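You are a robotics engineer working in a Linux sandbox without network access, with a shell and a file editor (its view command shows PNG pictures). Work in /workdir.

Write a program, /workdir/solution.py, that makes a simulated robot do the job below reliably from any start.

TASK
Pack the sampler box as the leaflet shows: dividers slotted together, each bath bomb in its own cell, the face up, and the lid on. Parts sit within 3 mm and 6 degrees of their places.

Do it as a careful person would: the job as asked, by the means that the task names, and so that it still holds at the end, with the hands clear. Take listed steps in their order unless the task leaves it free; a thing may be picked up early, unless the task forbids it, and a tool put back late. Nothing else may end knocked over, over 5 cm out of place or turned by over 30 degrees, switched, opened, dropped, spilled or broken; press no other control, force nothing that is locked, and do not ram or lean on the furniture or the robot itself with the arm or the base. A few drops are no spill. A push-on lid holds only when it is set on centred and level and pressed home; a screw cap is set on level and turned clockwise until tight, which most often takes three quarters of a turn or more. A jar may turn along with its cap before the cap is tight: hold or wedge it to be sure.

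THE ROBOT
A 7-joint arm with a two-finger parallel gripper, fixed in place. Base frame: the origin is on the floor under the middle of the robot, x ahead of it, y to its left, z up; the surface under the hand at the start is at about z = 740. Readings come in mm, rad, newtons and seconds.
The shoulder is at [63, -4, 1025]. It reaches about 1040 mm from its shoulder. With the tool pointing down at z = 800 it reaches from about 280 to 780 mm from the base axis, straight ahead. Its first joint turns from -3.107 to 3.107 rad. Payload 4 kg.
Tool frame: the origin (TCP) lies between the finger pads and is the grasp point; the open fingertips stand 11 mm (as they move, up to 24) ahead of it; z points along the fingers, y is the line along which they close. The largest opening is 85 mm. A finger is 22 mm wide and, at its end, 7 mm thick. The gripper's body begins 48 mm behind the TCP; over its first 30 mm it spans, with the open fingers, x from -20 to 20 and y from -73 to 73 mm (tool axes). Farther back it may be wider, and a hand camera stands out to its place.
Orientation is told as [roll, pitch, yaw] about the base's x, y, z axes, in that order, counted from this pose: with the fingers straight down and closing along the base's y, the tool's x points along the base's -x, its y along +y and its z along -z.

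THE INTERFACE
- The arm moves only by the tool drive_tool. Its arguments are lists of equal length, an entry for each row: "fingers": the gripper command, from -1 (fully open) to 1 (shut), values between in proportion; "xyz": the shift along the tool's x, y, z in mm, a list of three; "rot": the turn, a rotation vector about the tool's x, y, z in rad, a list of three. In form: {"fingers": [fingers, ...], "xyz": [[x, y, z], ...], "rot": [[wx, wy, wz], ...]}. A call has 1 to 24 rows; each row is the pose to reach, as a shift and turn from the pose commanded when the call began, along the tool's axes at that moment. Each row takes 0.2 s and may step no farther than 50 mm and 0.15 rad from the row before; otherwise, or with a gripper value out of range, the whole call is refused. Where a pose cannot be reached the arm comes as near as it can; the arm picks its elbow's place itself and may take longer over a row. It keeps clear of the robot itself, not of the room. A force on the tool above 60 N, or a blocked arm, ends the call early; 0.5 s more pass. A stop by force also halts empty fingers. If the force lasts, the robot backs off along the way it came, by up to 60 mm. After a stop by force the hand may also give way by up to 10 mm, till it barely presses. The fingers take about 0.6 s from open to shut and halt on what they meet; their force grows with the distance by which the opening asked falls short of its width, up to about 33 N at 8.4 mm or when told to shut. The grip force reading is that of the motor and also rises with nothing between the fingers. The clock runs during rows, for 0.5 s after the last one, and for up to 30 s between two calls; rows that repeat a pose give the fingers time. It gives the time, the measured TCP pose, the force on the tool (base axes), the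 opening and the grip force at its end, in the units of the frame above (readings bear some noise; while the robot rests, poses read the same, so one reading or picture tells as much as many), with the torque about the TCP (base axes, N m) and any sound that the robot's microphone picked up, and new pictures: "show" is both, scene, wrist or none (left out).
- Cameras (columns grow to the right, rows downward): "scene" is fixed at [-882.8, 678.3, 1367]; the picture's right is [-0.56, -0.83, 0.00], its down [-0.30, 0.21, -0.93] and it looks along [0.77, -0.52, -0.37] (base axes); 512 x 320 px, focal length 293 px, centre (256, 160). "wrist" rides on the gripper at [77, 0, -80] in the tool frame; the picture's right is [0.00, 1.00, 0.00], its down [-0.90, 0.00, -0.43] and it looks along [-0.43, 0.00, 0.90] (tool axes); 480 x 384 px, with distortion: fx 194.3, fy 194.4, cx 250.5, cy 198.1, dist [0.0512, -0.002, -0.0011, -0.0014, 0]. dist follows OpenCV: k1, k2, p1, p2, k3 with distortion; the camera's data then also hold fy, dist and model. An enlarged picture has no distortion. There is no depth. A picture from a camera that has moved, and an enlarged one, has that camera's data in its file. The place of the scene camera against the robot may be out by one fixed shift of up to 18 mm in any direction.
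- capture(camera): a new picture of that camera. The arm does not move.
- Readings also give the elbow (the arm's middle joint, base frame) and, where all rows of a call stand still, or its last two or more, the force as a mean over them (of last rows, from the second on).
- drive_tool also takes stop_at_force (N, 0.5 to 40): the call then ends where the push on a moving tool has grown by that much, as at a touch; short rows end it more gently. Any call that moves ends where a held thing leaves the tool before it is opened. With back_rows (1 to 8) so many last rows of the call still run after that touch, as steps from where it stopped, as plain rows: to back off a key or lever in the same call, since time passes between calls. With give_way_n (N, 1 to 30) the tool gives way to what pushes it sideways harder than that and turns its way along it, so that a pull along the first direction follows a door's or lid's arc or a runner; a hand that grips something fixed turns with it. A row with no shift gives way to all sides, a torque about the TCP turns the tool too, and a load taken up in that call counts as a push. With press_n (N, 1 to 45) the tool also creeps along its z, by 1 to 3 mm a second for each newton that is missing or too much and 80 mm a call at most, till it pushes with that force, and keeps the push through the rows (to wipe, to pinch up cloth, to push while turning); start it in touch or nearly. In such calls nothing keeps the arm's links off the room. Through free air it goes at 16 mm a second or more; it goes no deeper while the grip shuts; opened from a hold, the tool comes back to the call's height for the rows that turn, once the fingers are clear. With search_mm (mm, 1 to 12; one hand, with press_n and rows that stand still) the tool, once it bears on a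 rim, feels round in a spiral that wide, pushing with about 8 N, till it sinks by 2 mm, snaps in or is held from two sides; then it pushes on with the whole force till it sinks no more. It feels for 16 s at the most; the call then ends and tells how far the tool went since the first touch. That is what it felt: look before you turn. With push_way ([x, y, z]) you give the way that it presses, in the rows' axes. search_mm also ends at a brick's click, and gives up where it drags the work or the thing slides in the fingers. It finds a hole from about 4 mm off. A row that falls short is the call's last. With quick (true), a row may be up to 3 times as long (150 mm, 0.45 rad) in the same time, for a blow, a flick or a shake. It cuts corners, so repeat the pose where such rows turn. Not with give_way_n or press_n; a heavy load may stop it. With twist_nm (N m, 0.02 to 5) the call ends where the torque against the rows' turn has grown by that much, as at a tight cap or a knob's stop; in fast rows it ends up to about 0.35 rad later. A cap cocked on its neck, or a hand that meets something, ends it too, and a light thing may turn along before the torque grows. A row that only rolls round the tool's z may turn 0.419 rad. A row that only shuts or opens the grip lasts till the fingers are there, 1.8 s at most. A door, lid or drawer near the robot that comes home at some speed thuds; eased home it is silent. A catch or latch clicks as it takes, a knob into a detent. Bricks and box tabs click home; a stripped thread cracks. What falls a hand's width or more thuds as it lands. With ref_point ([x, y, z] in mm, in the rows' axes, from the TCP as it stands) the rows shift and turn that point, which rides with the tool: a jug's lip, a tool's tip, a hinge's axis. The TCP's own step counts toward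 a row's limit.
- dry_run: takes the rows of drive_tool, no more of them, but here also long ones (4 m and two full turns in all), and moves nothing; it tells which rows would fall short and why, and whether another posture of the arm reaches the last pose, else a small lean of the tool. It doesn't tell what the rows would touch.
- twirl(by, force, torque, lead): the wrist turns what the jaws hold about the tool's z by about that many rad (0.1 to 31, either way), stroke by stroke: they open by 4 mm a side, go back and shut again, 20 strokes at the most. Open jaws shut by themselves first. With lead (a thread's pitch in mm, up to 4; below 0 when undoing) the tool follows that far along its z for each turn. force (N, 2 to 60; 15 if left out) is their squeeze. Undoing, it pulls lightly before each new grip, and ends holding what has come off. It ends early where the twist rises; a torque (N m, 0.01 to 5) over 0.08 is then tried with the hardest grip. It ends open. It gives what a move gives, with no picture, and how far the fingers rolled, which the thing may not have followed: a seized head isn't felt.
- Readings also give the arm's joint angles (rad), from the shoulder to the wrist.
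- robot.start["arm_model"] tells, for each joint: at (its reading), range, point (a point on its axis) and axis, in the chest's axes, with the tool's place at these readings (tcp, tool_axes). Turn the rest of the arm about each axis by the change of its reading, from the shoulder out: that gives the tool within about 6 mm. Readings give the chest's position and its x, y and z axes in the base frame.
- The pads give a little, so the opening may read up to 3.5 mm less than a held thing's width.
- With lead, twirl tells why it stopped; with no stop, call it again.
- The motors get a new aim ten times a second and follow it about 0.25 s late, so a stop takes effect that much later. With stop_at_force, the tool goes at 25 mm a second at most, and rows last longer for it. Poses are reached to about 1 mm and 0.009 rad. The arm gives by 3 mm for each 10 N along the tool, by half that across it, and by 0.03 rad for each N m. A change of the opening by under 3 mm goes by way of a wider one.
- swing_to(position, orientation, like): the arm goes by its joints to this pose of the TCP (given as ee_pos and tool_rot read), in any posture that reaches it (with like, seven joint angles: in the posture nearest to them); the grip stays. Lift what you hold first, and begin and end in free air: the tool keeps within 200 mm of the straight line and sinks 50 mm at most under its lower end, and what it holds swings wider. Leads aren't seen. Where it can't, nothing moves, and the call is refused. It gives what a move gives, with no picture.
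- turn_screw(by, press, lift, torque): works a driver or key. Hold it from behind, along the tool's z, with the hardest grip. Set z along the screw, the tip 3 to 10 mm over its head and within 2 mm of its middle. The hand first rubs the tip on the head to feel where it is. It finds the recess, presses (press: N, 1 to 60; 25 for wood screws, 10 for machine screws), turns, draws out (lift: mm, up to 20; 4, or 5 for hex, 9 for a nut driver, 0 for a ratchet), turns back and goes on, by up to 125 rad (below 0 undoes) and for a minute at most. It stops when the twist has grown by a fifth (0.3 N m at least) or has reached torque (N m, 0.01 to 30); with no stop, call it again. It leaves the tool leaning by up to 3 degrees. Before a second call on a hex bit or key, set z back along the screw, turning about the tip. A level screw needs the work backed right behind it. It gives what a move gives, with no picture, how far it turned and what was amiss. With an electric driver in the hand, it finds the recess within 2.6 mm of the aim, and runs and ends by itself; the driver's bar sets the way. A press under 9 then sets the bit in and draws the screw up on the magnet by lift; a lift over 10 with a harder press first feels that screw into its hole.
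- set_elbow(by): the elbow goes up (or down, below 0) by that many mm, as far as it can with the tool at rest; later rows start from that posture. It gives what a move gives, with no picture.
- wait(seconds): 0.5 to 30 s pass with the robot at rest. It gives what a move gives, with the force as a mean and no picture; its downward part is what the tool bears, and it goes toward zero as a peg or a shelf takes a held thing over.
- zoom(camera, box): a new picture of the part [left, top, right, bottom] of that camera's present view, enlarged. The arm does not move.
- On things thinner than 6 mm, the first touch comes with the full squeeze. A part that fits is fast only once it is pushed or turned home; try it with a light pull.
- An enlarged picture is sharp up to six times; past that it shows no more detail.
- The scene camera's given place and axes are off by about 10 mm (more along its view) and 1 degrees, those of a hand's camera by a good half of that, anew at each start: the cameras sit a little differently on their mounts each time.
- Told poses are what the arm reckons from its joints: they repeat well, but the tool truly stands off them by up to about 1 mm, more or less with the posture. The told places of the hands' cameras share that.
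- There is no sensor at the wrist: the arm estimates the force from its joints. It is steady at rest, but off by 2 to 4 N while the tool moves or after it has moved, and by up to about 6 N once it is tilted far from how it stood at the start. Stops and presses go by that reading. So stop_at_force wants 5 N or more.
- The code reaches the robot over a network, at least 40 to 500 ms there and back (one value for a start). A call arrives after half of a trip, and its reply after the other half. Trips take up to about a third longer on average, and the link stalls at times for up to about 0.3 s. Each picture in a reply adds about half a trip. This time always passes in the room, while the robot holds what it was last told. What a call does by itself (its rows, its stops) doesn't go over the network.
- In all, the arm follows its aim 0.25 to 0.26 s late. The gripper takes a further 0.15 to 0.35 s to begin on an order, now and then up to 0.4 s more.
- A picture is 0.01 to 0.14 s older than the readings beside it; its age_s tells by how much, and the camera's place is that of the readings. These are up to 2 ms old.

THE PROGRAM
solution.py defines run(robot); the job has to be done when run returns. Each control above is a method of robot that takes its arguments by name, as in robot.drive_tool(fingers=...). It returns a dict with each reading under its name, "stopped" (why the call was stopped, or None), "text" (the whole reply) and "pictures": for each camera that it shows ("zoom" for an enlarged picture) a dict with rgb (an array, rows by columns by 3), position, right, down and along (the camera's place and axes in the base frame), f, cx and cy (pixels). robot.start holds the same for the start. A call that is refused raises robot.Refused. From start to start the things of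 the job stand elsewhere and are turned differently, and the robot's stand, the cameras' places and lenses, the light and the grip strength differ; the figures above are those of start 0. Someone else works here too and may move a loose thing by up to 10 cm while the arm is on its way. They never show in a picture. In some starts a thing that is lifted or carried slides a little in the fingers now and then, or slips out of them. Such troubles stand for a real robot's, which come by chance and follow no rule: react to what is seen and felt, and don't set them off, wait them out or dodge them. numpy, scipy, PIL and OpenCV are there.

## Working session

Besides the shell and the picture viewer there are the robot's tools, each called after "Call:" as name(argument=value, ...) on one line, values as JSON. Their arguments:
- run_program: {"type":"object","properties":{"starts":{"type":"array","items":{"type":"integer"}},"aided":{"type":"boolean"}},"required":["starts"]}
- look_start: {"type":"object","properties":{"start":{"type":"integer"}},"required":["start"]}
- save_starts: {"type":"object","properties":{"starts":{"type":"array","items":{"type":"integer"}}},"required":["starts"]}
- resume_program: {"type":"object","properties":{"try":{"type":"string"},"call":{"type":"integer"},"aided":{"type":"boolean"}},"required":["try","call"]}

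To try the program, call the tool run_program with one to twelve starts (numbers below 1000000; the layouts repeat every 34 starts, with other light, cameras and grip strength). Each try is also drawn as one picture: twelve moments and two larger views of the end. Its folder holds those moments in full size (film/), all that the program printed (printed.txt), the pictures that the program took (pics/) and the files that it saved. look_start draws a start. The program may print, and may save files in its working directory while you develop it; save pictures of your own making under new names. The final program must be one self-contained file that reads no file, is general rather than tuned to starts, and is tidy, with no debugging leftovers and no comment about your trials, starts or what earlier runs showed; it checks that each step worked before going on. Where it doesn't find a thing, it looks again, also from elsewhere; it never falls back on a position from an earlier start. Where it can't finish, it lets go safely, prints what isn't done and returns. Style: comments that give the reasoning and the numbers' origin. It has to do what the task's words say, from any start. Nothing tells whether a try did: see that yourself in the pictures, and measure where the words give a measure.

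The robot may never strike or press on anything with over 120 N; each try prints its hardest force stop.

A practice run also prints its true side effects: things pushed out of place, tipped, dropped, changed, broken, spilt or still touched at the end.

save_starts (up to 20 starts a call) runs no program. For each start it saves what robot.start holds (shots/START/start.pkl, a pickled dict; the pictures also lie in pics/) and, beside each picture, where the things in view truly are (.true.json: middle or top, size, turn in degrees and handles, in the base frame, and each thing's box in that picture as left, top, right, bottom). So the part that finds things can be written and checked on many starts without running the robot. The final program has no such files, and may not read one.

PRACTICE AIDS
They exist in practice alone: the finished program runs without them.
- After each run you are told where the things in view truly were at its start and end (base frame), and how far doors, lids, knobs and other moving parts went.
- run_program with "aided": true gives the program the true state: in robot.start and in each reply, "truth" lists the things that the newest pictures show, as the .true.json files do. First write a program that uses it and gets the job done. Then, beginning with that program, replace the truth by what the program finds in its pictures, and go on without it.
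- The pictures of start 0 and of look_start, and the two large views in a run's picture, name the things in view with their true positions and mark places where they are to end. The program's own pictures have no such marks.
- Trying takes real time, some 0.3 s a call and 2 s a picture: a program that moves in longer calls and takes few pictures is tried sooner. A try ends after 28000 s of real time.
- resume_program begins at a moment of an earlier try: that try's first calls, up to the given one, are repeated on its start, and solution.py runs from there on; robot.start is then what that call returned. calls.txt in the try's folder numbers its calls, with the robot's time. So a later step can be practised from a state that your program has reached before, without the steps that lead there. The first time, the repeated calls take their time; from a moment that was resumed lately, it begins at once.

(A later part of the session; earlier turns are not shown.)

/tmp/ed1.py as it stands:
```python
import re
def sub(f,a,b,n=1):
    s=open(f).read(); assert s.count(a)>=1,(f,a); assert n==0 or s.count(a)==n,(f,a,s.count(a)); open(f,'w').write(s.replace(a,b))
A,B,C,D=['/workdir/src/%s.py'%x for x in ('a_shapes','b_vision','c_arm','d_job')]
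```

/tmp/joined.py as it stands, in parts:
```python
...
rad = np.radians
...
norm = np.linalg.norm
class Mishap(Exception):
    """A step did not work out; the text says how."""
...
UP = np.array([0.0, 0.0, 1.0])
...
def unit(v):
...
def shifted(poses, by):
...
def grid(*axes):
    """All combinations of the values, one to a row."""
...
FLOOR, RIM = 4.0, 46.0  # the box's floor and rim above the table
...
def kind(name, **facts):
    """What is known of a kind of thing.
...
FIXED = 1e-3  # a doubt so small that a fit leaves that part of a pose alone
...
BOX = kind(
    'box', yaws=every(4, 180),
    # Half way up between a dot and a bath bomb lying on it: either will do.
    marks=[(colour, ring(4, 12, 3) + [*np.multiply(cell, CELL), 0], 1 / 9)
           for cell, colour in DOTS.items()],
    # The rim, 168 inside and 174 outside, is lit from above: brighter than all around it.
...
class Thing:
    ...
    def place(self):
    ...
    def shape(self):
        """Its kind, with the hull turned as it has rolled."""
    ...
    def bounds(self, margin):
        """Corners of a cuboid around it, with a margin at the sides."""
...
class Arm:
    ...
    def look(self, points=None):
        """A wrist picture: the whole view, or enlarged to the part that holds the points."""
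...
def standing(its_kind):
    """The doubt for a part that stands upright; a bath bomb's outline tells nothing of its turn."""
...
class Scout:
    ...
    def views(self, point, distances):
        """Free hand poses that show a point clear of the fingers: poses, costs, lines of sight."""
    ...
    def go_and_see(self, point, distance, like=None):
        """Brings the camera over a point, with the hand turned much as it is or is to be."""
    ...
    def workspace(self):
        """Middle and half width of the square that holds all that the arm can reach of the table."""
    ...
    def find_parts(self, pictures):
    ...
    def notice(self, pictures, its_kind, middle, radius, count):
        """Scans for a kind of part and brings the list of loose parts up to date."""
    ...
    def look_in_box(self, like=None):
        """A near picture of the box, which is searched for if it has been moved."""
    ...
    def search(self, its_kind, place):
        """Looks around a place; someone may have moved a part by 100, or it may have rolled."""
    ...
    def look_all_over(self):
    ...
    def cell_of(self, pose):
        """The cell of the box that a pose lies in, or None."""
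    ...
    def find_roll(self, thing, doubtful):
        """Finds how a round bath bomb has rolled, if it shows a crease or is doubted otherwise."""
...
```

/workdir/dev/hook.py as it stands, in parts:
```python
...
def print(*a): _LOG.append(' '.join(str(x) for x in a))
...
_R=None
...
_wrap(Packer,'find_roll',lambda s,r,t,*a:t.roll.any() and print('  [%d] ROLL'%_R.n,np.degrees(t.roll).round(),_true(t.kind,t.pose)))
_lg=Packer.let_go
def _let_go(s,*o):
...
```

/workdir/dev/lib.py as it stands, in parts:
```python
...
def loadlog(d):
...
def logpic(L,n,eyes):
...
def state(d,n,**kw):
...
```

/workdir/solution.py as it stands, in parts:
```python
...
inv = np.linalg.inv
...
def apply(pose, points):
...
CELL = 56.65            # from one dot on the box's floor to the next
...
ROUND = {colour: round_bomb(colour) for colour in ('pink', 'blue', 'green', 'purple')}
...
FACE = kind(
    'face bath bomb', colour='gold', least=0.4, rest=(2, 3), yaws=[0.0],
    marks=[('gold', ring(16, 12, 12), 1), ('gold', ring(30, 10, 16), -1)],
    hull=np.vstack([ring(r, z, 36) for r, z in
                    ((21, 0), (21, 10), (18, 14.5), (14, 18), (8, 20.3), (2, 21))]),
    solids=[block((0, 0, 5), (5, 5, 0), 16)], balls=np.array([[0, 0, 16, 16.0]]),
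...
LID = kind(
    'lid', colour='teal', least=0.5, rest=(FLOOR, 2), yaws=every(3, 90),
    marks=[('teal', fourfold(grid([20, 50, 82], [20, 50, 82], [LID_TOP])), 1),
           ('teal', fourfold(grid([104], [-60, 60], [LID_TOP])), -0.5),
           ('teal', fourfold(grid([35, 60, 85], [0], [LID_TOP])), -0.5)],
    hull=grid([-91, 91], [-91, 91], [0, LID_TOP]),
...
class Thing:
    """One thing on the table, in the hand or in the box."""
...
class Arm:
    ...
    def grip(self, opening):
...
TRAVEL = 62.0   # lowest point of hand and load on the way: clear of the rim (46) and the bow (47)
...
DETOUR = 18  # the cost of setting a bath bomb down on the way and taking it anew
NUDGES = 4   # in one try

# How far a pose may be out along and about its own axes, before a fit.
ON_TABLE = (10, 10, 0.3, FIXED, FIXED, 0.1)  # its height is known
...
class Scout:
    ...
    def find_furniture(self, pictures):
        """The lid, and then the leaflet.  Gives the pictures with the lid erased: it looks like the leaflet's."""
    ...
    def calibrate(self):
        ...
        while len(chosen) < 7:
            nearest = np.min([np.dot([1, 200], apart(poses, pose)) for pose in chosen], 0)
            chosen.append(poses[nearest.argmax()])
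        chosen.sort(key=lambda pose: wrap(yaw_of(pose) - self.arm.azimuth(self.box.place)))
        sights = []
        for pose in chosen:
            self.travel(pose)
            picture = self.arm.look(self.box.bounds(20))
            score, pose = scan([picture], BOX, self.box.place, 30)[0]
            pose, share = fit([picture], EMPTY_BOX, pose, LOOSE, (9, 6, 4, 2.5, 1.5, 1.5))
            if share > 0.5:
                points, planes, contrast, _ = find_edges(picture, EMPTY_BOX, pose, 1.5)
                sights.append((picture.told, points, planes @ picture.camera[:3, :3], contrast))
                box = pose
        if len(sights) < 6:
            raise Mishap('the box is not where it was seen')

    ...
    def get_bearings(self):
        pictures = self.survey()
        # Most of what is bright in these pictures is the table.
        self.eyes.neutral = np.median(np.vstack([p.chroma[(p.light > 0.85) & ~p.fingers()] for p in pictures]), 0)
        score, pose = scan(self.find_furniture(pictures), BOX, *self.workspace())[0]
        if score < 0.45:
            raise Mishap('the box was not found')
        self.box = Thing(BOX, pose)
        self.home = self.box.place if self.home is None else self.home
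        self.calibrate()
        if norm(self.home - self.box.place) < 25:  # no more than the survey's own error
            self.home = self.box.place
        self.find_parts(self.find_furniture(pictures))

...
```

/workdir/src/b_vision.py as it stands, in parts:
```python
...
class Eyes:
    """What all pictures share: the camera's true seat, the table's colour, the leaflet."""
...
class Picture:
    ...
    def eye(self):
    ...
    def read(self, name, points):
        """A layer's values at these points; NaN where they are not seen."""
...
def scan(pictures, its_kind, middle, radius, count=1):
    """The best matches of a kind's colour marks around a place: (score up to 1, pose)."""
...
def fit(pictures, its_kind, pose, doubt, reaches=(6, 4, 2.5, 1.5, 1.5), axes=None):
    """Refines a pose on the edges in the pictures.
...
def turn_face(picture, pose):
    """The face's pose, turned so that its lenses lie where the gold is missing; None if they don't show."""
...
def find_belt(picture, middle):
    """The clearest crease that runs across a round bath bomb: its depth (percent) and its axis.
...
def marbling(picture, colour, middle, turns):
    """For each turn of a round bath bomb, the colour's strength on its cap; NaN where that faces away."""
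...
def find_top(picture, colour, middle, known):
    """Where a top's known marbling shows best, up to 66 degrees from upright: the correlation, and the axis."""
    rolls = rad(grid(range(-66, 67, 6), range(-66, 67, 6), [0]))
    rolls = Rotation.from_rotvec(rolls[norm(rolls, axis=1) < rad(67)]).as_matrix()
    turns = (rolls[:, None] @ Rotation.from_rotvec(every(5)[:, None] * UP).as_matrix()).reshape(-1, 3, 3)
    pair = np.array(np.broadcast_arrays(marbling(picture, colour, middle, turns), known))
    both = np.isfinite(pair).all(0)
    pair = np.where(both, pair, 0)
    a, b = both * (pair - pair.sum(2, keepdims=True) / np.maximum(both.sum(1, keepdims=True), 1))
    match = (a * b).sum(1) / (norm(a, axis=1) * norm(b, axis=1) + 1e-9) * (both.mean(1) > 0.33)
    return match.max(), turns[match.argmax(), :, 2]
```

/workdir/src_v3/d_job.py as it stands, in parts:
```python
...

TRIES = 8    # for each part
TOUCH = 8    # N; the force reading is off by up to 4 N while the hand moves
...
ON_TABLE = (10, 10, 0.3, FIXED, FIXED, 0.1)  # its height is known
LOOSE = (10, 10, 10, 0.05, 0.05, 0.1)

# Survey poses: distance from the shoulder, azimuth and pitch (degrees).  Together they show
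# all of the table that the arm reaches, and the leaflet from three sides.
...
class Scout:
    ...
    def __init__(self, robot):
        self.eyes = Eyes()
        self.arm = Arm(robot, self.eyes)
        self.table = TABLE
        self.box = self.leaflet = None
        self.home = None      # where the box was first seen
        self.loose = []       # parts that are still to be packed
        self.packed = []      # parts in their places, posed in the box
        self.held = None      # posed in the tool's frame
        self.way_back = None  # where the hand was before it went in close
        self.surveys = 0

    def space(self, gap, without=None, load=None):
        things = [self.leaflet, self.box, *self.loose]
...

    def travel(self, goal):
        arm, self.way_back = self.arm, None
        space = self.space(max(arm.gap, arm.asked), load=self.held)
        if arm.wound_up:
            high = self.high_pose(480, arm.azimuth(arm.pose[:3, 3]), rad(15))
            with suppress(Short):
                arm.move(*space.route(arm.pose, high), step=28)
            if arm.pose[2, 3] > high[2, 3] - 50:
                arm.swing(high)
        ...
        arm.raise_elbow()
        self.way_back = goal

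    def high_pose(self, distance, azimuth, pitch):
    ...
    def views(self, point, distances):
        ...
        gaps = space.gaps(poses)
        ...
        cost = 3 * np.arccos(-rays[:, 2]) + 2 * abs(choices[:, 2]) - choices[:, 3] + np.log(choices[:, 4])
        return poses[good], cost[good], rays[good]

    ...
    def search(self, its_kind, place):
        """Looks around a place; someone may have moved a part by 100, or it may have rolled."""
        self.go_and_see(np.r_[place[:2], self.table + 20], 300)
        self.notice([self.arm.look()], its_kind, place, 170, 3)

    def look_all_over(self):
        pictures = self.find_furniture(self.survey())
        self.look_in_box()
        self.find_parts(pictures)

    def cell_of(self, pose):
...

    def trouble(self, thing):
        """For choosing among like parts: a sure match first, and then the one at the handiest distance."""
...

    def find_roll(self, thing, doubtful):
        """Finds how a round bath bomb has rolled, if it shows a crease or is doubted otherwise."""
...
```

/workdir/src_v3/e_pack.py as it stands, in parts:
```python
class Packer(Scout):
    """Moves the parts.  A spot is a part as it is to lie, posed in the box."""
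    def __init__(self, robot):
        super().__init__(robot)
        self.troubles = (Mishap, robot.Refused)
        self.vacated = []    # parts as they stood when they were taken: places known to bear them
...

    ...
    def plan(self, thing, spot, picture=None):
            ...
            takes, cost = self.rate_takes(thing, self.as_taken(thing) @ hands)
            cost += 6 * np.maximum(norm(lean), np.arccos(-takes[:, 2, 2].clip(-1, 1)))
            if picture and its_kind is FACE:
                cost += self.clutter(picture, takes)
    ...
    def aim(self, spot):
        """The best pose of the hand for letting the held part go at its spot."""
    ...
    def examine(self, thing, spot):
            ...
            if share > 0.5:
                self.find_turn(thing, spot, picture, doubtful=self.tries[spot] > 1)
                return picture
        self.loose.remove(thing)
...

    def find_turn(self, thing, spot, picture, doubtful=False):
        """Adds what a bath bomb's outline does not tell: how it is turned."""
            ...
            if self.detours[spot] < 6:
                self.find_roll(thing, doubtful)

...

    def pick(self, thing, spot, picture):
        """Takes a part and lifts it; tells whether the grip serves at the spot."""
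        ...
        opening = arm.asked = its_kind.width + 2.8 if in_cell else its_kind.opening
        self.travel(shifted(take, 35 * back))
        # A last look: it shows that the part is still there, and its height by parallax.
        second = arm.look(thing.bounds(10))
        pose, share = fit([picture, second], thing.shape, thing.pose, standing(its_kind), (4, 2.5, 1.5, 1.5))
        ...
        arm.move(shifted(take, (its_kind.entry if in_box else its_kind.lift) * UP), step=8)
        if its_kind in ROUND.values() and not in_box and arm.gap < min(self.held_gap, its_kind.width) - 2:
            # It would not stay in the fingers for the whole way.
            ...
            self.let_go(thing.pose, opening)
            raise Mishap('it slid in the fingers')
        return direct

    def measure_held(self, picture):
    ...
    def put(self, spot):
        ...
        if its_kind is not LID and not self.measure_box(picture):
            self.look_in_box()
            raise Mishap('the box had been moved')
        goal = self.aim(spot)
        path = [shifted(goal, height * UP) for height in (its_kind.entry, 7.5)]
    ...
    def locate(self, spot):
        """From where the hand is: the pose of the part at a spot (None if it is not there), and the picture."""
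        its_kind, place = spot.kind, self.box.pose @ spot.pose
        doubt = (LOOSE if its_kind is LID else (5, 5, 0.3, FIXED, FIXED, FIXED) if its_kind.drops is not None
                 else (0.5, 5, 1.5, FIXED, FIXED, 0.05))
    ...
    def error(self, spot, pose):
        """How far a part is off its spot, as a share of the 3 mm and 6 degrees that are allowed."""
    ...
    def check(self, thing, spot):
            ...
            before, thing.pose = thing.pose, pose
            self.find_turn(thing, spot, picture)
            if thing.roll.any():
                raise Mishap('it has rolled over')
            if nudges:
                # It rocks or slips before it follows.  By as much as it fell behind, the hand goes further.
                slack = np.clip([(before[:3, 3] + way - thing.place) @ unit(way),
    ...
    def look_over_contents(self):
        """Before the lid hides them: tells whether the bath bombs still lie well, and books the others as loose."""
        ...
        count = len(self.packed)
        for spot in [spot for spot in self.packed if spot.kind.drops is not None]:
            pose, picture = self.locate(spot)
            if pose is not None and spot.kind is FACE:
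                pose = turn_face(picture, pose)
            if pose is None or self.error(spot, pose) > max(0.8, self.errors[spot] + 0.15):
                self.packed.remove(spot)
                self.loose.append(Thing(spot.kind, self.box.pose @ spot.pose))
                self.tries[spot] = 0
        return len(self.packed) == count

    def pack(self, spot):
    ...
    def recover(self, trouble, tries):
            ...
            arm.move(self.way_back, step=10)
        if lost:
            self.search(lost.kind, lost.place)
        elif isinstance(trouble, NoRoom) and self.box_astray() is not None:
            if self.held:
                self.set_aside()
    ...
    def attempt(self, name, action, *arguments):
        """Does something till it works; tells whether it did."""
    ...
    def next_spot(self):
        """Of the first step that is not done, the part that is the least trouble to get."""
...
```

```bash
cd /workdir; cat > /tmp/e1.py <<'EOF'
exec(open('/tmp/ed1.py').read()); E='/workdir/src/e_pack.py'
sub(B,'''    """Where a top's known marbling shows best, up to 66 degrees from upright: the correlation, and the axis."""
    rolls = rad(grid(range(-66, 67, 6), range(-66, 67, 6), [0]))
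    rolls = Rotation.from_rotvec(rolls[norm(rolls, axis=1) < rad(67)]).as_matrix()
''','''    """Where a top's known marbling shows best: the correlation, and the axis.

    Rolled by over 55 degrees, less than half of the cap shows, and so little matches by chance.
    """
    rolls = rad(grid(range(-54, 55, 6), range(-54, 55, 6), [0]))
    rolls = Rotation.from_rotvec(rolls[norm(rolls, axis=1) < rad(55)]).as_matrix()
''')
sub(B,"(both.mean(1) > 0.33)","(both.mean(1) > 0.4)")
s=open(D).read(); i=s.index("    def find_roll(")
s=s[:i]+'''    def find_roll(self, thing):
        """Finds how a round bath bomb has rolled, from the ends at which its top may be.

        Those of one colour are marbled alike.  The first that is seen upright shows what a top looks like.
        """
        colour, middle = thing.kind.colour, thing.place + 17 * UP
        pictures = [self.arm.look(thing.bounds(0))]
        depth, axis = find_belt(pictures[0], middle)
        if colour in self.tops:
            match, top = find_top(pictures[0], colour, middle, self.tops[colour])
            ends = [top] if match > 0.88 else [end for end in (axis, -axis) if end[2] < np.cos(rad(48))]
        else:
            ends = [UP] if depth < 0.6 else [UP, axis, -axis]  # the marbling may mimic a crease
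        # Tipped by less than 15 degrees, it drops back onto its flat.
        rolls = [np.zeros(3) if end[2] > np.cos(rad(15))
                 else unit(np.cross(UP, end)) @ thing.pose[:3, :3] * np.arccos(end[2]) for end in ends]
        thing.roll = rolls[0]
        if (len(rolls) > 1 or thing.roll.any()) and self.cell_of(thing.pose) is None:
            # Seen along the belt, the outline shows its height, and at which end the flat is.
            poses, cost, rays = self.views(middle, [150, 190])
            self.travel(poses[np.argmin(cost + 15 * abs(rays @ ends[-1]) - 5 * norm(rays[:, :2], axis=1))])
            pictures.append(self.arm.look(thing.bounds(6)))
            options = []
            for thing.roll in rolls:
                pose, share = fit(pictures, thing.shape, thing.pose, standing(thing.kind))
                options.append((share - 0.05 * thing.roll.any(), pose, thing.roll))
            _, thing.pose, thing.roll = max(options, key=lambda option: option[0])
        if colour not in self.tops and not thing.roll.any():
            self.tops[colour] = marbling(pictures[0], colour, middle, np.eye(3)[None])
'''
open(D,'w').write(s)
sub(D,"""        self.surveys = 0

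""","""        self.failed = []      # poses of the hand that came to nothing
        self.tops = {}        # by colour, the marbling on top of a round bath bomb
        self.surveys = 0

""")
sub(D,"""    def travel(self, goal):
        arm, self.way_back = self.arm, None
""","""    def distrust(self, poses):
        \"\"\"A cost for poses like one that has failed, so that the next try is made otherwise.\"\"\"
        return sum(4 * np.exp(-(distance / 40) ** 2 - (angle / 0.5) ** 2)
                   for distance, angle in (apart(poses, old) for old in self.failed))

    def travel(self, goal):
        arm, self.way_back = self.arm, None
        self.failed.append(goal)  # till the hand is there
""")
sub(D,"""        self.way_back = goal
""","""        self.way_back = self.failed.pop()
""")
sub(D,"""        return poses[good], cost[good], rays[good]""","""        return poses[good], (cost + self.distrust(poses))[good], rays[good]""")
sub(D,'''or it may have rolled."""
        self.go_and_see(np.r_[place[:2], self.table + 20], 300)
        self.notice([self.arm.look()], its_kind, place, 170, 3)
''','''or it may have rolled.

        Tells whether a part was found that was not known.
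        """
        count = len(self.loose)
        self.go_and_see(np.r_[place[:2], self.table + 20], 300)
        self.notice([self.arm.look()], its_kind, place, 170, 3)
        return len(self.loose) > count
''')
sub(D,"""        self.look_in_box()
        self.find_parts(pictures)
""","""        self.find_parts(pictures + [self.look_in_box()])
""")
sub(D,"""LOOSE = (10, 10, 10, 0.05, 0.05, 0.1)
""","""LOOSE = (10, 10, 10, 0.05, 0.05, 0.1)
IN_CELL = (5, 5, 0.3, FIXED, FIXED, FIXED)
""")
sub(E,"(5, 5, 0.3, FIXED, FIXED, FIXED) if","IN_CELL if")
sub(D,"TRIES = 8    # for each part","TRIES = 12   # for each part")
sub(E,"""                self.find_turn(thing, spot, picture, doubtful=self.tries[spot] > 1)
""","""                self.find_turn(thing, spot, picture)
                if self.sunk(thing):  # then its height is known better than a picture tells it
                    thing.pose[2, 3] = self.table + FLOOR - thing.shape.hull[:, 2].min()
                    thing.pose = fit([picture], thing.shape, thing.pose, IN_CELL)[0]
""")
sub(D,"""    def trouble(self, thing):""","""    def sunk(self, thing):
        \"\"\"Whether it is a bath bomb on the box's floor.  On top of another, it would be 15 or more higher.\"\"\"
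        return (thing.kind.drops is not None and self.cell_of(thing.pose) is not None
                and thing.place[2] < self.table + FLOOR + 9)

    def trouble(self, thing):""")
sub(E,"picture, doubtful=False):","picture):")
sub(E,"self.find_roll(thing, doubtful)","self.find_roll(thing)")
sub(E,"""            cost += 6 * np.maximum(norm(lean), np.arccos(-takes[:, 2, 2].clip(-1, 1)))
""","""            cost += 6 * np.maximum(norm(lean), np.arccos(-takes[:, 2, 2].clip(-1, 1))) + self.distrust(takes)
            cost += 12 * abs(lean[1])  # leaning sideways, one fingertip rides on a ball's belt
""")
sub(E,"""        self.travel(shifted(take, 35 * back))
        # A last look""","""        self.travel(shifted(take, 35 * back))
        self.failed.append(take)  # till the part is lifted
        # A last look""")
sub(E,"arm.gap < min(self.held_gap, its_kind.width) - 2:","arm.gap < its_kind.width - 1.6:")
sub(E,"""            raise Mishap('it slid in the fingers')
""","""            raise Mishap('it slid in the fingers')
        self.failed.pop()
""")
sub(E,"""        if lost:
            self.search(lost.kind, lost.place)
""","""        if lost:
            if not self.search(lost.kind, lost.place):
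                self.look_all_over()
""")
sub(E,"(Mishap, robot.Refused)","(Mishap, robot.Refused, ValueError)  # a fit to a useless picture may have no solution")
sub(E,"""                pose = turn_face(picture, pose)
            if pose is None or""","""                pose = turn_face(picture, pose)
            if pose is None or""")
EOF
python3 /tmp/e1.py; grep -n "detours" src/*.py; grep -n "box was not found" -B3 -A3 runs/043_start52/log.txt | cut -c1-250 | head; python3 dev/lp.py 043_start52 3 1 3 5 7 9 11 13
```

```text
src/e_pack.py:11:        self.tries, self.detours, self.nudges = Counter(), Counter(), Counter()  # by spot
src/e_pack.py:134:            if self.detours[spot] < 6:
src/e_pack.py:448:                self.detours[spot] += 1
src/e_pack.py:523:        missing += [f'{spot.kind.name} (may lie on its side)' for spot in self.packed if self.detours[spot] >= 6]
1-    [12] find_furniture fit leaflet (679.8 443.8 740.3|-44.6 t0.0) moved [ 2.  -1.2  0.3] share 0.00 
2:getting the bearings: the box was not found
3-    [24] find_furniture fit leaflet (687.7 454.8 739.8|-41.7 t0.0) moved [-4.5 -0.5 -0.2] share 0.04 
4-    [27] calibrate fit box (425.9 241.0 722.0|174.2 t0.2) moved [ -4.1  -8.3 -18. ] share 0.99 err [ -0.1  11.  -18. ] yaw -6.0 tilt 0
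5-    [29] calibrate fit box (422.8 224.1 720.8|174.0 t0.3) moved [ -2.2   8.8 -19.2] share 0.99 err [ -3.1  -5.9 -19.2] yaw -6.0 tilt 0Traceback (most recent call last):
  File "/workdir/dev/lp.py", line 6, in <module>
    i=cv2.imdecode(list(L[n][2]['pictures'].values())[-1]['rgb'],1)[:,:,::-1].copy(); cv2.putText(i,str(n),(3,14),0,.5,(0,0,255),1); ims.append(i)
      ~~~~~~~~~~~~^^^^^^^^^^^^^^^^^^^^^^^^^^^^^^^^^^^^^^^^^^^^^^^^^
cv2.error: OpenCV(4.12.0) /io/opencv/modules/imgcodecs/src/loadsave.cpp:1268: error: (-215:Assertion failed) buf.checkVector(1, CV_8U) > 0 in function 'imdecode_'
```

View /workdir/pics/m.png

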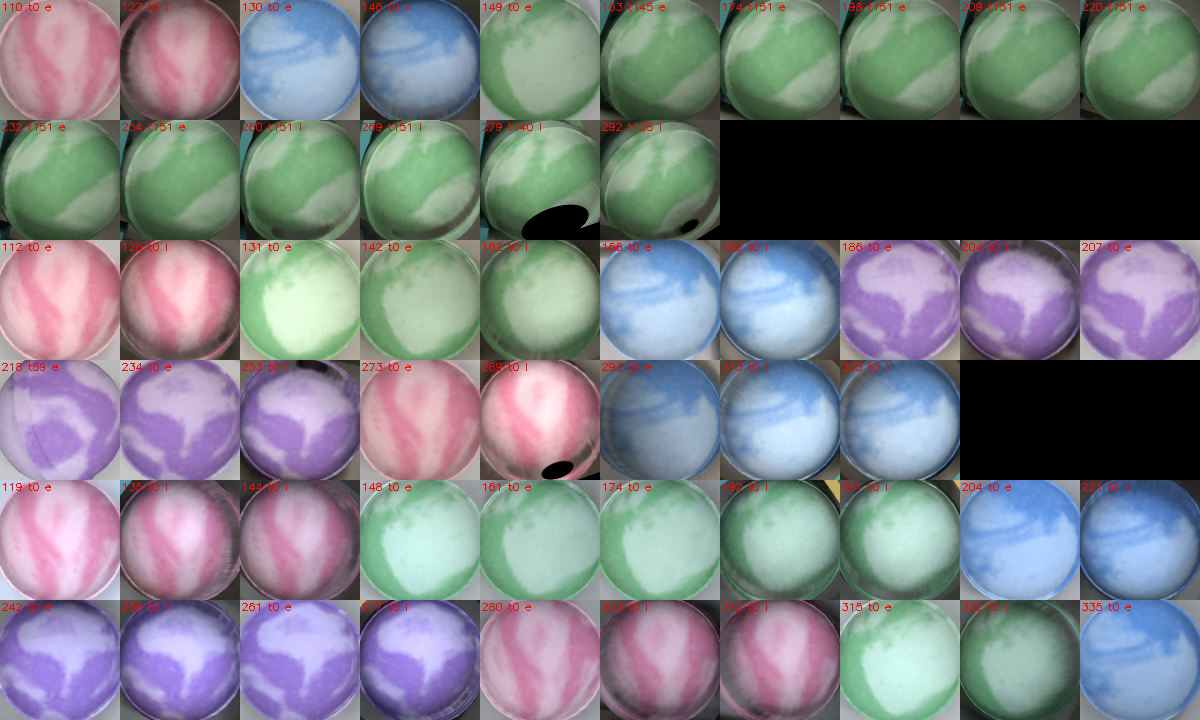

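```bash
cd /workdir; grep -h "^bearings" runs/03[678]_*/log.txt runs/043*/log.txt | sed 's/.*mount \(\[[^]]*\]\).*/\1/' | tr '\n' ' '; echo; cat > /tmp/t4.py <<'E'
exec(open('/workdir/dev/lib.py').read())
for d in ['043_start52']+[x.split('/')[-1] for x in sorted(glob.glob('/workdir/runs/043*'))[:6]]:
    L=loadlog(d); p=state(d,10**6); e=Eyes(); e.neutral=p.eyes.neutral
    ns=[n for n,l in enumerate(L) if l[0]=='capture'][:5]; pics=[logpic(L,n,e) for n in ns]; p.table=740; mid,r=p.workspace()
    t=time.time(); s,pose=scan(pics,BOX,mid,r)[0]; t=time.time()-t
    print(d,p.eyes.mount[:3,3].round(),np.degrees(Rotation.from_matrix(p.eyes.mount[:3,:3]).as_rotvec()).round(1),'all %.2f'%s,pose[:2,3].round(),'t%.1f'%t,'each',['%.2f'%scan([q],BOX,pose[:3,3],60)[0][0] for q in pics],'heights',['%.2f'%scan(pics,BOX,pose[:3,3]+dz*UP,60)[0][0] for dz in (-40,-25,-10,15)],'second %.2f'%max(s for s,q in scan(pics,BOX,mid,r,40) if apart(q,pose)[0]>200 or s<.2) )
E
python3 /tmp/t4.py
```

```text
[-2.6 -0.2  1.9] [ 2.2  6.3 -5.2] [ 6.3  2.7 -3.4] [ 0.5 -3.  -6.2] [-2.2 -1.8 20.4] [0.2 0.2 1. ] [-3.4  1.8  7.2] [ 2.8  0.9 -0.7] [2.  3.1 3.6] [-2.3 -6.6 -0.6] [0.  8.  9.1] [ 2.2  6.4 -5.4] [  6.6   1.8 -10.2] [-3.7  2.   7.2] [-2.6 -6.5 -0.8] [-6.3 -3.9 -2.1] [-2.3  5.6 -7.6] [  3.3   0.3 -15.9] [  0.5   6.6 -13.5] [  4.2  -1.8 -11.5] [ 2.  -4.5  0.2] [ 0.8 -5.6 -9.7] [ 2.7 -2.1 12.2] [  5.2   1.1 -10.2] [-2.6 -0.5  0.1] [ 2.5 -1.9 -5. ] [-1.4  2.9 -5. ] [-5.1  2.3 -3.8] [  0.2   5.9 -10.3] [-2.1  0.8  3.9] [-3.4 -6.3 -5.5] [-6.7 -1.1 -1.2] [ 4.1 -1.4  7.1] [-2.8  0.6 -2.2] [ 3.8  1.  -0.7] [-10.3  -3.8   7.4] [1.9 0.9 7.8] [0.2 2.5 5.3] [  3.1  -1.2 -11.1] [-1.  -1.1  4.8] [ 2.1 -0.3  2.8] [ -3.9   5.  -18.8] [0.2 4.3 3.7] [-3.3  2.9  3.4] 
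043_start52 [ -4.   5. -19.] [ 0.2 -0.4  0.4] all 0.43 [436. 230.] t0.7 each ['0.88', '0.80', '0.89', '0.10', '0.56'] heights ['0.79', '0.85', '0.62', '0.33'] second 0.30
043_start38 [ 4. -1.  7.] [-0.6 -0.7 -0.3] all 0.91 [670. 374.] t0.5 each ['0.91', '0.94', '0.94', '0.84', '0.01'] heights ['0.38', '0.56', '0.83', '0.75'] second 0.24
043_start43 [-3.  1. -2.] [ 0.3 -0.1 -0. ] all 0.90 [478. 299.] t0.5 each ['0.94', '0.93', '0.94', '0.11', '0.82'] heights ['0.50', '0.76', '0.91', '0.60'] second 0.25
043_start44 [ 4.  1. -1.] [-0.  -0.4  0.5] all 0.88 [649. 362.] t0.5 each ['0.92', '0.94', '0.94', '0.85', '0.13'] heights ['0.48', '0.72', '0.89', '0.61'] second 0.24
043_start45 [-10.  -4.   7.] [ 0.4  0.5 -0.6] all 0.89 [574. 404.] t0.6 each ['0.94', '0.94', '0.94', '0.81', '0.53'] heights ['0.29', '0.42', '0.72', '0.85'] second 0.23
043_start46 [2. 1. 8.] [ 0.3  0.5 -0.2] all 0.83 [535. 407.] t0.6 each ['0.90', '0.84', '0.94', '0.62', '0.63'] heights ['0.33', '0.50', '0.74', '0.75'] second 0.23
043_start47 [0. 2. 5.] [-0.1  0.3  0.1] all 0.89 [619. 281.] t0.5 each ['0.94', '0.94', '0.94', '0.53', '0.38'] heights ['0.43', '0.68', '0.88', '0.72'] second 0.25
```

```bash
cd /workdir; cat > /tmp/e1.py <<'EOF'
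exec(open('/tmp/ed1.py').read()); E='/workdir/src/e_pack.py'
sub(D,"""        score, pose = scan(self.find_furniture(pictures), BOX, *self.workspace())[0]
        if score < 0.45:""","""        # Picture by picture: till the camera's seat is known, they may disagree by more than a dot's width.
        score, pose = max((scan([picture], BOX, *self.workspace())[0] for picture in self.find_furniture(pictures)),
                          key=lambda match: match[0])
        if score < 0.5:""")
sub(D,"scan([picture], BOX, self.box.place, 30)[0]","scan([picture], BOX, self.box.place, 45)[0]")
sub(D,"NUDGES = 4   # in one try\n","NUDGES = 4   # in one try\nTURNS = 9    # detours to stand one bath bomb up; from upside down it takes three\n")
sub(E,"self.detours[spot] < 6","self.detours[spot] < TURNS")
sub(E,"self.detours[spot] >= 6","self.detours[spot] >= TURNS")
sub(E,'''        for spot in [spot for spot in self.packed if spot.kind.drops is not None]:
            pose, picture = self.locate(spot)
            if pose is not None and spot.kind is FACE:
                pose = turn_face(picture, pose)
            if pose is None or self.error(spot, pose) > max(0.8, self.errors[spot] + 0.15):
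                self.packed.remove(spot)
                self.loose.append(Thing(spot.kind, self.box.pose @ spot.pose))
                self.tries[spot] = 0
''','''        for spot in [spot for spot in self.packed if spot.kind.drops is not None]:
            pose, picture = self.locate(spot)
            thing = Thing(spot.kind, self.box.pose @ spot.pose if pose is None else pose)
            if pose is not None:
                self.find_turn(thing, spot, picture)
            if pose is None or thing.roll.any() or self.error(spot, thing.pose) > max(0.8, self.errors[spot] + 0.15):
                self.packed.remove(spot)
                self.loose.append(thing)
                self.tries[spot] = 0
''')
sub('/workdir/dev/hook.py',"_lg=Packer.let_go","""_ft=find_top
def find_top(*a):
    r=_ft(*a); print('    [%d] top fit %.2f tilt %.0f'%(_R.n,r[0],np.degrees(np.arccos(min(r[1][2],1))))); return r
_lg=Packer.let_go""")
EOF
python3 /tmp/e1.py; cat dev/mk.sh; cat > dev/x11.py <<'E'

# stress test: every round bath bomb is dropped once over or near the box
_put=Packer.put; _dropped=set(); _rng=np.random.default_rng()
def _drop(s,spot):
    if spot.kind in ROUND.values() and spot not in _dropped:
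        _dropped.add(spot); arm=s.arm
        goal=s.aim(spot); far=_rng.random()<.25
        mid=apply(s.box.pose,np.r_[_rng.uniform(-75,75,2),0]) if far else apply(s.box.pose,spot.place+np.r_[_rng.uniform(-25,25,2),0])
        way=unit((mid-arm.pose[:3,3])*[1,1,0])
        goal=shifted(goal,(mid-(goal@s.held.pose)[:3,3])*[1,1,0]+(s.table+TRAVEL-(goal@s.held.pose)[2,3])*UP)
        s.travel(shifted(goal,-30*way))
        steps=inv(arm.pose)@np.array([shifted(arm.pose,way*d) for d in (10,20,30,40,50,60)])
        arm.reply=arm.robot.drive_tool(fingers=[1-46/42.5]*6,xyz=steps[:,:3,3].tolist(),rot=[[0,0,0]]*6)
        s.way_back=None; arm.grip(27)
        print('DROPPED',spot.kind.name,np.round(spot.place[:2]/CELL),'at',apply(inv(s.box.pose),mid)[:2].round(),'[%d]'%_R.n)
        raise Mishap('it slipped out of the fingers')
    return _put(s,spot)
Packer.put=_drop
def _finish(s):
    skipped=[]
    while s.next_spot():
        spot=s.next_spot()
        if spot.kind is LID: s.look_over_contents(); break
        if not s.attempt(spot.kind.name,s.pack,spot):
            print('GAVE UP',spot.kind.name); s.packed.append(spot); s.errors[spot]=9; skipped.append(spot)
            if s.held or len(skipped)>1 or spot.kind.drops is None: break
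    builtins.print('packed',len(s.packed),'gave up',len(skipped),'troubles',dict(Counter(l.split(': ')[1][:22] for l in _LOG if 'bomb: ' in l)))
Packer.finish=_finish
E
dev/mk.sh "" dev/x11.py; python3 -c "import ast;ast.parse(open('solution.py').read())"; tail -3 solution.py | cut -c1-100
```

```text
#!/bin/bash
# usage: mk.sh [extra python] [experiment file] -> solution.py with the dev hook
cd /workdir; cat src/[a-e]_*.py dev/hook.py $2 > solution.py; [ -n "$1" ] && echo "$1" >> solution.py; python3 -m py_compile solution.py && wc -l solution.py
1952 solution.py
            if s.held or len(skipped)>1 or spot.kind.drops is None: break
    builtins.print('packed',len(s.packed),'gave up',len(skipped),'troubles',dict(Counter(l.split(': 
Packer.finish=_finish
```

Call:
run_program(starts=[38,45,52,43,47,50], aided=true)

```text
start 38: the program ran to its end; ended at 2535 s after 1298 calls; force stops 0; side effects: none; picture: runs/044_start38/film.png
truly, at the start (base frame, mm): sampler box middle [665.0, 374.0, 763.0], turned -121.0 degrees; card divider middle [698.0, 29.0, 758.0], turned -42.0 degrees; card divider middle [720.0, 53.0, 758.0], turned -42.0 degrees; card divider middle [742.0, 78.0, 758.0], turned -42.0 degrees; card divider middle [764.0, 102.0, 758.0], turned -42.0 degrees; mini bath bomb middle [578.0, 163.0, 758.0], turned 129.0 degrees; mini bath bomb middle [376.0, 310.0, 758.0], turned -86.0 degrees; mini bath bomb middle [518.0, 724.0, 758.0], turned -154.0 degrees; mini bath bomb middle [184.0, 548.0, 758.0], turned 26.0 degrees; mini face bath bomb middle [487.0, 571.0, 755.0], turned -161.0 degrees; mini bath bomb middle [431.0, 531.0, 762.0], turned 120.0 degrees; mini bath bomb middle [411.0, 405.0, 762.0], turned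 107.0 degrees; mini bath bomb middle [460.0, 324.0, 758.0], turned -141.0 degrees; mini bath bomb middle [500.0, 256.0, 758.0], turned -44.0 degrees; sampler lid middle [847.0, 194.0, 765.0], turned -42.0 degrees
truly, at the end (base frame, mm): sampler box middle [648.0, 364.0, 763.0], turned -122.0 degrees; card divider middle [624.0, 379.0, 758.0], turned 58.0 degrees; card divider middle [672.0, 349.0, 758.0], turned 58.0 degrees; card divider middle [663.0, 389.0, 758.0], turned -32.0 degrees; card divider middle [633.0, 339.0, 758.0], turned -32.0 degrees; mini bath bomb middle [578.0, 163.0, 758.0], turned 129.0 degrees; mini bath bomb middle [376.0, 310.0, 758.0], turned -86.0 degrees; mini bath bomb middle [518.0, 724.0, 758.0], turned -154.0 degrees; mini bath bomb middle [618.0, 315.0, 762.0], turned 33.0 degrees; mini face bath bomb middle [625.0, 392.0, 785.0], turned 33.0 degrees; mini bath bomb middle [642.0, 357.0, 762.0], turned 175.0 degrees; mini bath bomb middle [629.0, 442.0, 762.0], turned -21.0 degrees; mini bath bomb middle [600.0, 393.0, 762.0], turned -53.0 degrees; mini bath bomb middle [570.0, 344.0, 762.0], turned 30.0 degrees; sampler lid middle [847.0, 194.0, 765.0], turned -42.0 degrees; divider pan middle [796.0, 138.0, 747.0], turned -42.0 degrees
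packed 10 gave up 2 troubles {'it slipped out of the ': 13, 'the fingers missed it': 1, 'the hand finds no room': 9, 'it was not found': 11, 'it does not go in': 2, 'it is not seen in the ': 1}
nudges 2 detours 13 rolls 29 final 0.13 0.26 0.21 0.45 0.69 0.13 0.12 1.04 0.22 0.16
face bath bomb: it was not found
face bath bomb: it was not found
face bath bomb: it was not found
face bath bomb: it was not found
GAVE UP face bath bomb
calls 1298 pictures 500 clock 2534.3 cpu 502

start 45: the program ran to its end; ended at 1381 s after 694 calls; force stops 0; side effects: none; picture: runs/044_start45/film.png
truly, at the start (base frame, mm): sampler box middle [575.0, 413.0, 763.0], turned 58.0 degrees; card divider middle [663.0, 76.0, 758.0], turned -45.0 degrees; card divider middle [686.0, 99.0, 758.0], turned -45.0 degrees; card divider middle [709.0, 122.0, 758.0], turned -45.0 degrees; card divider middle [733.0, 146.0, 758.0], turned -45.0 degrees; mini bath bomb middle [398.0, 620.0, 762.0], turned 119.0 degrees; mini bath bomb middle [354.0, 532.0, 762.0], turned -95.0 degrees; mini bath bomb middle [426.0, 347.0, 758.0], turned 7.0 degrees; mini face bath bomb middle [219.0, 678.0, 751.0], turned 63.0 degrees; mini bath bomb middle [500.0, 696.0, 758.0], turned 139.0 degrees; mini bath bomb middle [386.0, 460.0, 762.0], turned 113.0 degrees; sampler lid middle [820.0, 233.0, 765.0], turned -45.0 degrees; bath bomb pan middle [360.0, 554.0, 745.0], turned -46.0 degrees
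truly, at the end (base frame, mm): sampler box middle [563.0, 394.0, 763.0], turned 58.0 degrees; card divider middle [538.0, 409.0, 758.0], turned 58.0 degrees; card divider middle [587.0, 379.0, 758.0], turned 58.0 degrees; card divider middle [578.0, 418.0, 758.0], turned -32.0 degrees; card divider middle [547.0, 370.0, 758.0], turned -31.0 degrees; mini bath bomb middle [484.0, 377.0, 762.0], turned 22.0 degrees; mini bath bomb middle [611.0, 363.0, 762.0], turned -49.0 degrees; mini bath bomb middle [580.0, 315.0, 762.0], turned 71.0 degrees; mini bath bomb middle [533.0, 346.0, 762.0], turned 12.0 degrees; mini face bath bomb middle [566.0, 390.0, 755.0], turned -2.0 degrees; mini bath bomb middle [594.0, 441.0, 762.0], turned 142.0 degrees; mini bath bomb middle [546.0, 474.0, 762.0], turned -140.0 degrees; mini bath bomb middle [516.0, 426.0, 762.0], turned -120.0 degrees; mini bath bomb middle [641.0, 411.0, 762.0], turned 179.0 degrees; sampler lid middle [819.0, 232.0, 765.0], turned -45.0 degrees; bath bomb pan middle [360.0, 554.0, 745.0], turned -46.0 degrees
packed 12 gave up 0 troubles {'it slipped out of the ': 8, 'the hand finds no room': 1}
nudges 7 detours 14 rolls 15 final 0.34 0.54 0.75 0.32 0.08 1.70 0.47 0.12 0.06 0.34
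blue bath bomb: it slipped out of the fingers
DROPPED pink bath bomb [ 1. -1.] at [ 43. -56.] [503]
pink bath bomb: it slipped out of the fingers
DROPPED green bath bomb [-1. -1.] at [-62. -49.] [597]
green bath bomb: it slipped out of the fingers
calls 694 pictures 217 clock 1371.2 cpu 208

start 52: the program ran to its end; ended at 1843 s after 927 calls; force stops 0; side effects: none; picture: runs/044_start52/film.png
truly, at the start (base frame, mm): sampler box middle [426.0, 230.0, 763.0], turned -6.0 degrees; card divider middle [543.0, -25.0, 758.0], turned -47.0 degrees; card divider middle [567.0, -3.0, 758.0], turned -47.0 degrees; card divider middle [591.0, 20.0, 758.0], turned -47.0 degrees; card divider middle [615.0, 43.0, 758.0], turned -47.0 degrees; mini bath bomb middle [297.0, 441.0, 762.0], turned 125.0 degrees; mini bath bomb middle [73.0, 562.0, 758.0], turned -57.0 degrees; mini bath bomb middle [151.0, 582.0, 758.0], turned 125.0 degrees; mini bath bomb middle [283.0, 324.0, 762.0], turned 19.0 degrees; mini face bath bomb middle [289.0, 578.0, 755.0], turned 170.0 degrees; mini bath bomb middle [185.0, 359.0, 762.0], turned -56.0 degrees; mini bath bomb middle [141.0, 421.0, 762.0], turned -10.0 degrees; mini bath bomb middle [378.0, 459.0, 762.0], turned -125.0 degrees; mini bath bomb middle [521.0, 399.0, 758.0], turned 43.0 degrees; sampler lid middle [704.0, 127.0, 765.0], turned -47.0 degrees; divider pan middle [650.0, 76.0, 747.0], turned -47.0 degrees
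truly, at the end (base frame, mm): sampler box middle [423.0, 232.0, 763.0], turned -10.0 degrees; card divider middle [419.0, 204.0, 758.0], turned -10.0 degrees; card divider middle [429.0, 259.0, 758.0], turned -10.0 degrees; card divider middle [452.0, 226.0, 758.0], turned 80.0 degrees; card divider middle [396.0, 236.0, 758.0], turned 79.0 degrees; mini bath bomb middle [468.0, 166.0, 762.0], turned -70.0 degrees; mini bath bomb middle [412.0, 176.0, 762.0], turned -61.0 degrees; mini bath bomb middle [488.0, 276.0, 762.0], turned -10.0 degrees; mini bath bomb middle [479.0, 221.0, 762.0], turned 140.0 degrees; mini face bath bomb middle [424.0, 231.0, 755.0], turned 105.0 degrees; mini bath bomb middle [368.0, 242.0, 762.0], turned 157.0 degrees; mini bath bomb middle [358.0, 185.0, 762.0], turned 69.0 degrees; mini bath bomb middle [433.0, 286.0, 762.0], turned -164.0 degrees; mini bath bomb middle [376.0, 297.0, 762.0], turned 55.0 degrees; sampler lid middle [704.0, 127.0, 765.0], turned -47.0 degrees; bath bomb pan middle [261.0, 452.0, 745.0], turned -45.0 degrees
packed 13 gave up 0 troubles {'it does not lie as it ': 1, 'it slipped out of the ': 11, 'the fingers met someth': 5, 'the hand finds no room': 6}
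nudges 5 detours 14 rolls 21 final 0.33 0.33 0.26 0.32 0.27 0.80 0.22 0.28 0.18 0.31
green bath bomb: the fingers met something on the way to it
green bath bomb: it slipped out of the fingers
green bath bomb: it slipped out of the fingers
green bath bomb: the fingers met something on the way to it
pink bath bomb: it slipped out of the fingers
calls 927 pictures 302 clock 1832.5 cpu 323

start 43: the program ran to its end; ended at 930 s after 456 calls; force stops 0; side effects: none; picture: runs/044_start43/film.png
truly, at the start (base frame, mm): sampler box middle [478.0, 304.0, 763.0], turned 45.0 degrees; card divider middle [700.0, 122.0, 758.0], turned -59.0 degrees; mini bath bomb middle [580.0, 405.0, 761.0], turned -161.0 degrees; mini bath bomb middle [318.0, 387.0, 762.0], turned 96.0 degrees; mini bath bomb middle [243.0, 451.0, 762.0], turned -133.0 degrees; mini face bath bomb middle [420.0, 520.0, 755.0], turned -124.0 degrees; mini bath bomb middle [105.0, 544.0, 758.0], turned 149.0 degrees; mini bath bomb middle [233.0, 359.0, 758.0], turned -137.0 degrees; mini bath bomb middle [301.0, 486.0, 762.0], turned -173.0 degrees; mini bath bomb middle [546.0, 462.0, 761.0], turned -146.0 degrees; sampler lid middle [806.0, 185.0, 765.0], turned -59.0 degrees; bath bomb pan middle [332.0, 523.0, 745.0], turned -45.0 degrees
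truly, at the end (base frame, mm): sampler box middle [479.0, 303.0, 763.0], turned 45.0 degrees; card divider middle [459.0, 322.0, 758.0], turned 45.0 degrees; card divider middle [499.0, 282.0, 758.0], turned 45.0 degrees; card divider middle [499.0, 322.0, 758.0], turned -45.0 degrees; card divider middle [458.0, 282.0, 758.0], turned -45.0 degrees; mini bath bomb middle [634.0, 347.0, 761.0], turned -148.0 degrees; mini bath bomb middle [439.0, 343.0, 762.0], turned -109.0 degrees; mini bath bomb middle [480.0, 388.0, 762.0], turned -174.0 degrees; mini bath bomb middle [233.0, 359.0, 758.0], turned -137.0 degrees; mini bath bomb middle [508.0, 343.0, 762.0], turned 89.0 degrees; sampler lid middle [805.0, 183.0, 765.0], turned -59.0 degrees; divider pan middle [741.0, 145.0, 747.0], turned -59.0 degrees; bath bomb pan middle [332.0, 523.0, 745.0], turned -45.0 degrees; sampler leaflet middle [737.0, 496.0, 873.0], turned 57.0 degrees
packed 7 gave up 2 troubles {'it slipped out of the ': 3, 'the hand finds no room': 19, 'the fingers met someth': 3}
nudges 0 detours 3 rolls 14 final 0.22 0.18 0.20 0.29 0.26
pink bath bomb: the fingers met something on the way to it
pink bath bomb: the hand finds no room for it
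pink bath bomb: the hand finds no room for it
pink bath bomb: the hand finds no room for it
GAVE UP pink bath bomb
calls 456 pictures 170 clock 930.1 cpu 254

start 47: the program ran to its end; ended at 1867 s after 919 calls; force stops 0; side effects: none; picture: runs/044_start47/film.png
truly, at the start (base frame, mm): sampler box middle [618.0, 279.0, 763.0], turned -45.0 degrees; card divider middle [729.0, -69.0, 758.0], turned -43.0 degrees; card divider middle [752.0, -45.0, 758.0], turned -43.0 degrees; card divider middle [774.0, -20.0, 758.0], turned -43.0 degrees; card divider middle [797.0, 4.0, 758.0], turned -43.0 degrees; mini bath bomb middle [707.0, 371.0, 758.0], turned 113.0 degrees; mini bath bomb middle [457.0, 219.0, 758.0], turned 83.0 degrees; mini bath bomb middle [196.0, 512.0, 758.0], turned -158.0 degrees; mini bath bomb middle [496.0, 521.0, 762.0], turned 125.0 degrees; mini face bath bomb middle [443.0, 402.0, 755.0], turned 140.0 degrees; mini bath bomb middle [249.0, 369.0, 758.0], turned 82.0 degrees; mini bath bomb middle [569.0, 124.0, 758.0], turned 41.0 degrees; mini bath bomb middle [285.0, 453.0, 762.0], turned -128.0 degrees; mini bath bomb middle [415.0, 575.0, 762.0], turned 30.0 degrees; sampler lid middle [881.0, 93.0, 765.0], turned -43.0 degrees; bath bomb pan middle [398.0, 456.0, 745.0], turned -46.0 degrees
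truly, at the end (base frame, mm): sampler box middle [619.0, 278.0, 763.0], turned -45.0 degrees; card divider middle [599.0, 258.0, 758.0], turned -45.0 degrees; card divider middle [639.0, 298.0, 758.0], turned -45.0 degrees; card divider middle [599.0, 298.0, 758.0], turned 45.0 degrees; card divider middle [639.0, 258.0, 758.0], turned 44.0 degrees; mini bath bomb middle [618.0, 215.0, 783.0], turned 90.0 degrees; mini bath bomb middle [457.0, 219.0, 758.0], turned 83.0 degrees; mini bath bomb middle [486.0, 337.0, 757.0], turned -31.0 degrees; mini bath bomb middle [579.0, 317.0, 762.0], turned -179.0 degrees; mini face bath bomb middle [621.0, 277.0, 755.0], turned 76.0 degrees; mini bath bomb middle [658.0, 237.0, 762.0], turned -24.0 degrees; mini bath bomb middle [539.0, 278.0, 762.0], turned 25.0 degrees; mini bath bomb middle [579.0, 237.0, 762.0], turned -14.0 degrees; mini bath bomb middle [619.0, 185.0, 760.0], turned -110.0 degrees; sampler lid middle [881.0, 93.0, 765.0], turned -43.0 degrees; divider pan middle [830.0, 39.0, 747.0], turned -43.0 degrees
packed 11 gave up 2 troubles {'it slipped out of the ': 6, 'the fingers met someth': 1, 'the hand finds no room': 11, 'the fingers missed it': 4, 'it was not found': 7}
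nudges 2 detours 3 rolls 19 final 0.33 0.12 0.08 0.43 0.92 0.16 0.52 2.31 0.57 0.19
pink bath bomb: it was not found
pink bath bomb: the hand finds no room for it
pink bath bomb: the hand finds no room for it
pink bath bomb: the hand finds no room for it
GAVE UP pink bath bomb
calls 919 pictures 370 clock 1866.9 cpu 462

start 50: the program ran to its end; ended at 2591 s after 1105 calls; force stops 0; side effects: none; picture: runs/044_start50/film.png
truly, at the start (base frame, mm): sampler box middle [676.0, 311.0, 763.0], turned -40.0 degrees; card divider middle [733.0, 5.0, 758.0], turned -45.0 degrees; card divider middle [757.0, 28.0, 758.0], turned -45.0 degrees; card divider middle [780.0, 52.0, 758.0], turned -45.0 degrees; card divider middle [803.0, 75.0, 758.0], turned -45.0 degrees; mini bath bomb middle [523.0, 197.0, 758.0], turned -99.0 degrees; mini bath bomb middle [320.0, 432.0, 762.0], turned 163.0 degrees; mini bath bomb middle [287.0, 621.0, 758.0], turned -56.0 degrees; mini bath bomb middle [484.0, 532.0, 762.0], turned 53.0 degrees; mini face bath bomb middle [228.0, 510.0, 751.0], turned 148.0 degrees; mini bath bomb middle [535.0, 619.0, 759.0], turned -45.0 degrees; mini bath bomb middle [494.0, 274.0, 758.0], turned 165.0 degrees; mini bath bomb middle [457.0, 403.0, 762.0], turned -73.0 degrees; mini bath bomb middle [407.0, 461.0, 762.0], turned -164.0 degrees; sampler lid middle [890.0, 162.0, 765.0], turned -45.0 degrees; bath bomb pan middle [438.0, 487.0, 745.0], turned -45.0 degrees
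truly, at the end (base frame, mm): sampler box middle [659.0, 304.0, 763.0], turned -42.0 degrees; card divider middle [639.0, 283.0, 758.0], turned -42.0 degrees; card divider middle [677.0, 325.0, 758.0], turned -42.0 degrees; card divider middle [637.0, 323.0, 758.0], turned 48.0 degrees; card divider middle [680.0, 285.0, 758.0], turned 48.0 degrees; mini bath bomb middle [664.0, 224.0, 762.0], turned -171.0 degrees; mini bath bomb middle [621.0, 260.0, 762.0], turned 94.0 degrees; mini bath bomb middle [595.0, 291.0, 789.0], turned -21.0 degrees; mini bath bomb middle [701.0, 266.0, 762.0], turned -173.0 degrees; mini face bath bomb middle [660.0, 304.0, 755.0], turned 76.0 degrees; mini bath bomb middle [616.0, 341.0, 762.0], turned 92.0 degrees; mini bath bomb middle [576.0, 301.0, 762.0], turned 123.0 degrees; mini bath bomb middle [643.0, 303.0, 780.0], turned 58.0 degrees; mini bath bomb middle [654.0, 384.0, 762.0], turned -158.0 degrees; sampler lid middle [891.0, 162.0, 765.0], turned -45.0 degrees; divider pan middle [838.0, 110.0, 747.0], turned -45.0 degrees
packed 13 gave up 2 troubles {'it slid in the fingers': 2, 'it slipped out of the ': 11, 'the arm fell short of ': 1, 'the fingers met someth': 4, 'the fingers missed it': 1, 'the hand finds no room': 10, 'it does not lie as it ': 1, 'it was not found': 10}
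nudges 0 detours 17 rolls 36 final 0.40 0.27 0.14 0.41 0.13 0.20 0.50 0.20 0.06 0.06
green bath bomb: it was not found
green bath bomb: it was not found
green bath bomb: it was not found
green bath bomb: it was not found
GAVE UP green bath bomb
calls 1105 pictures 372 clock 2589.9 cpu 483
```

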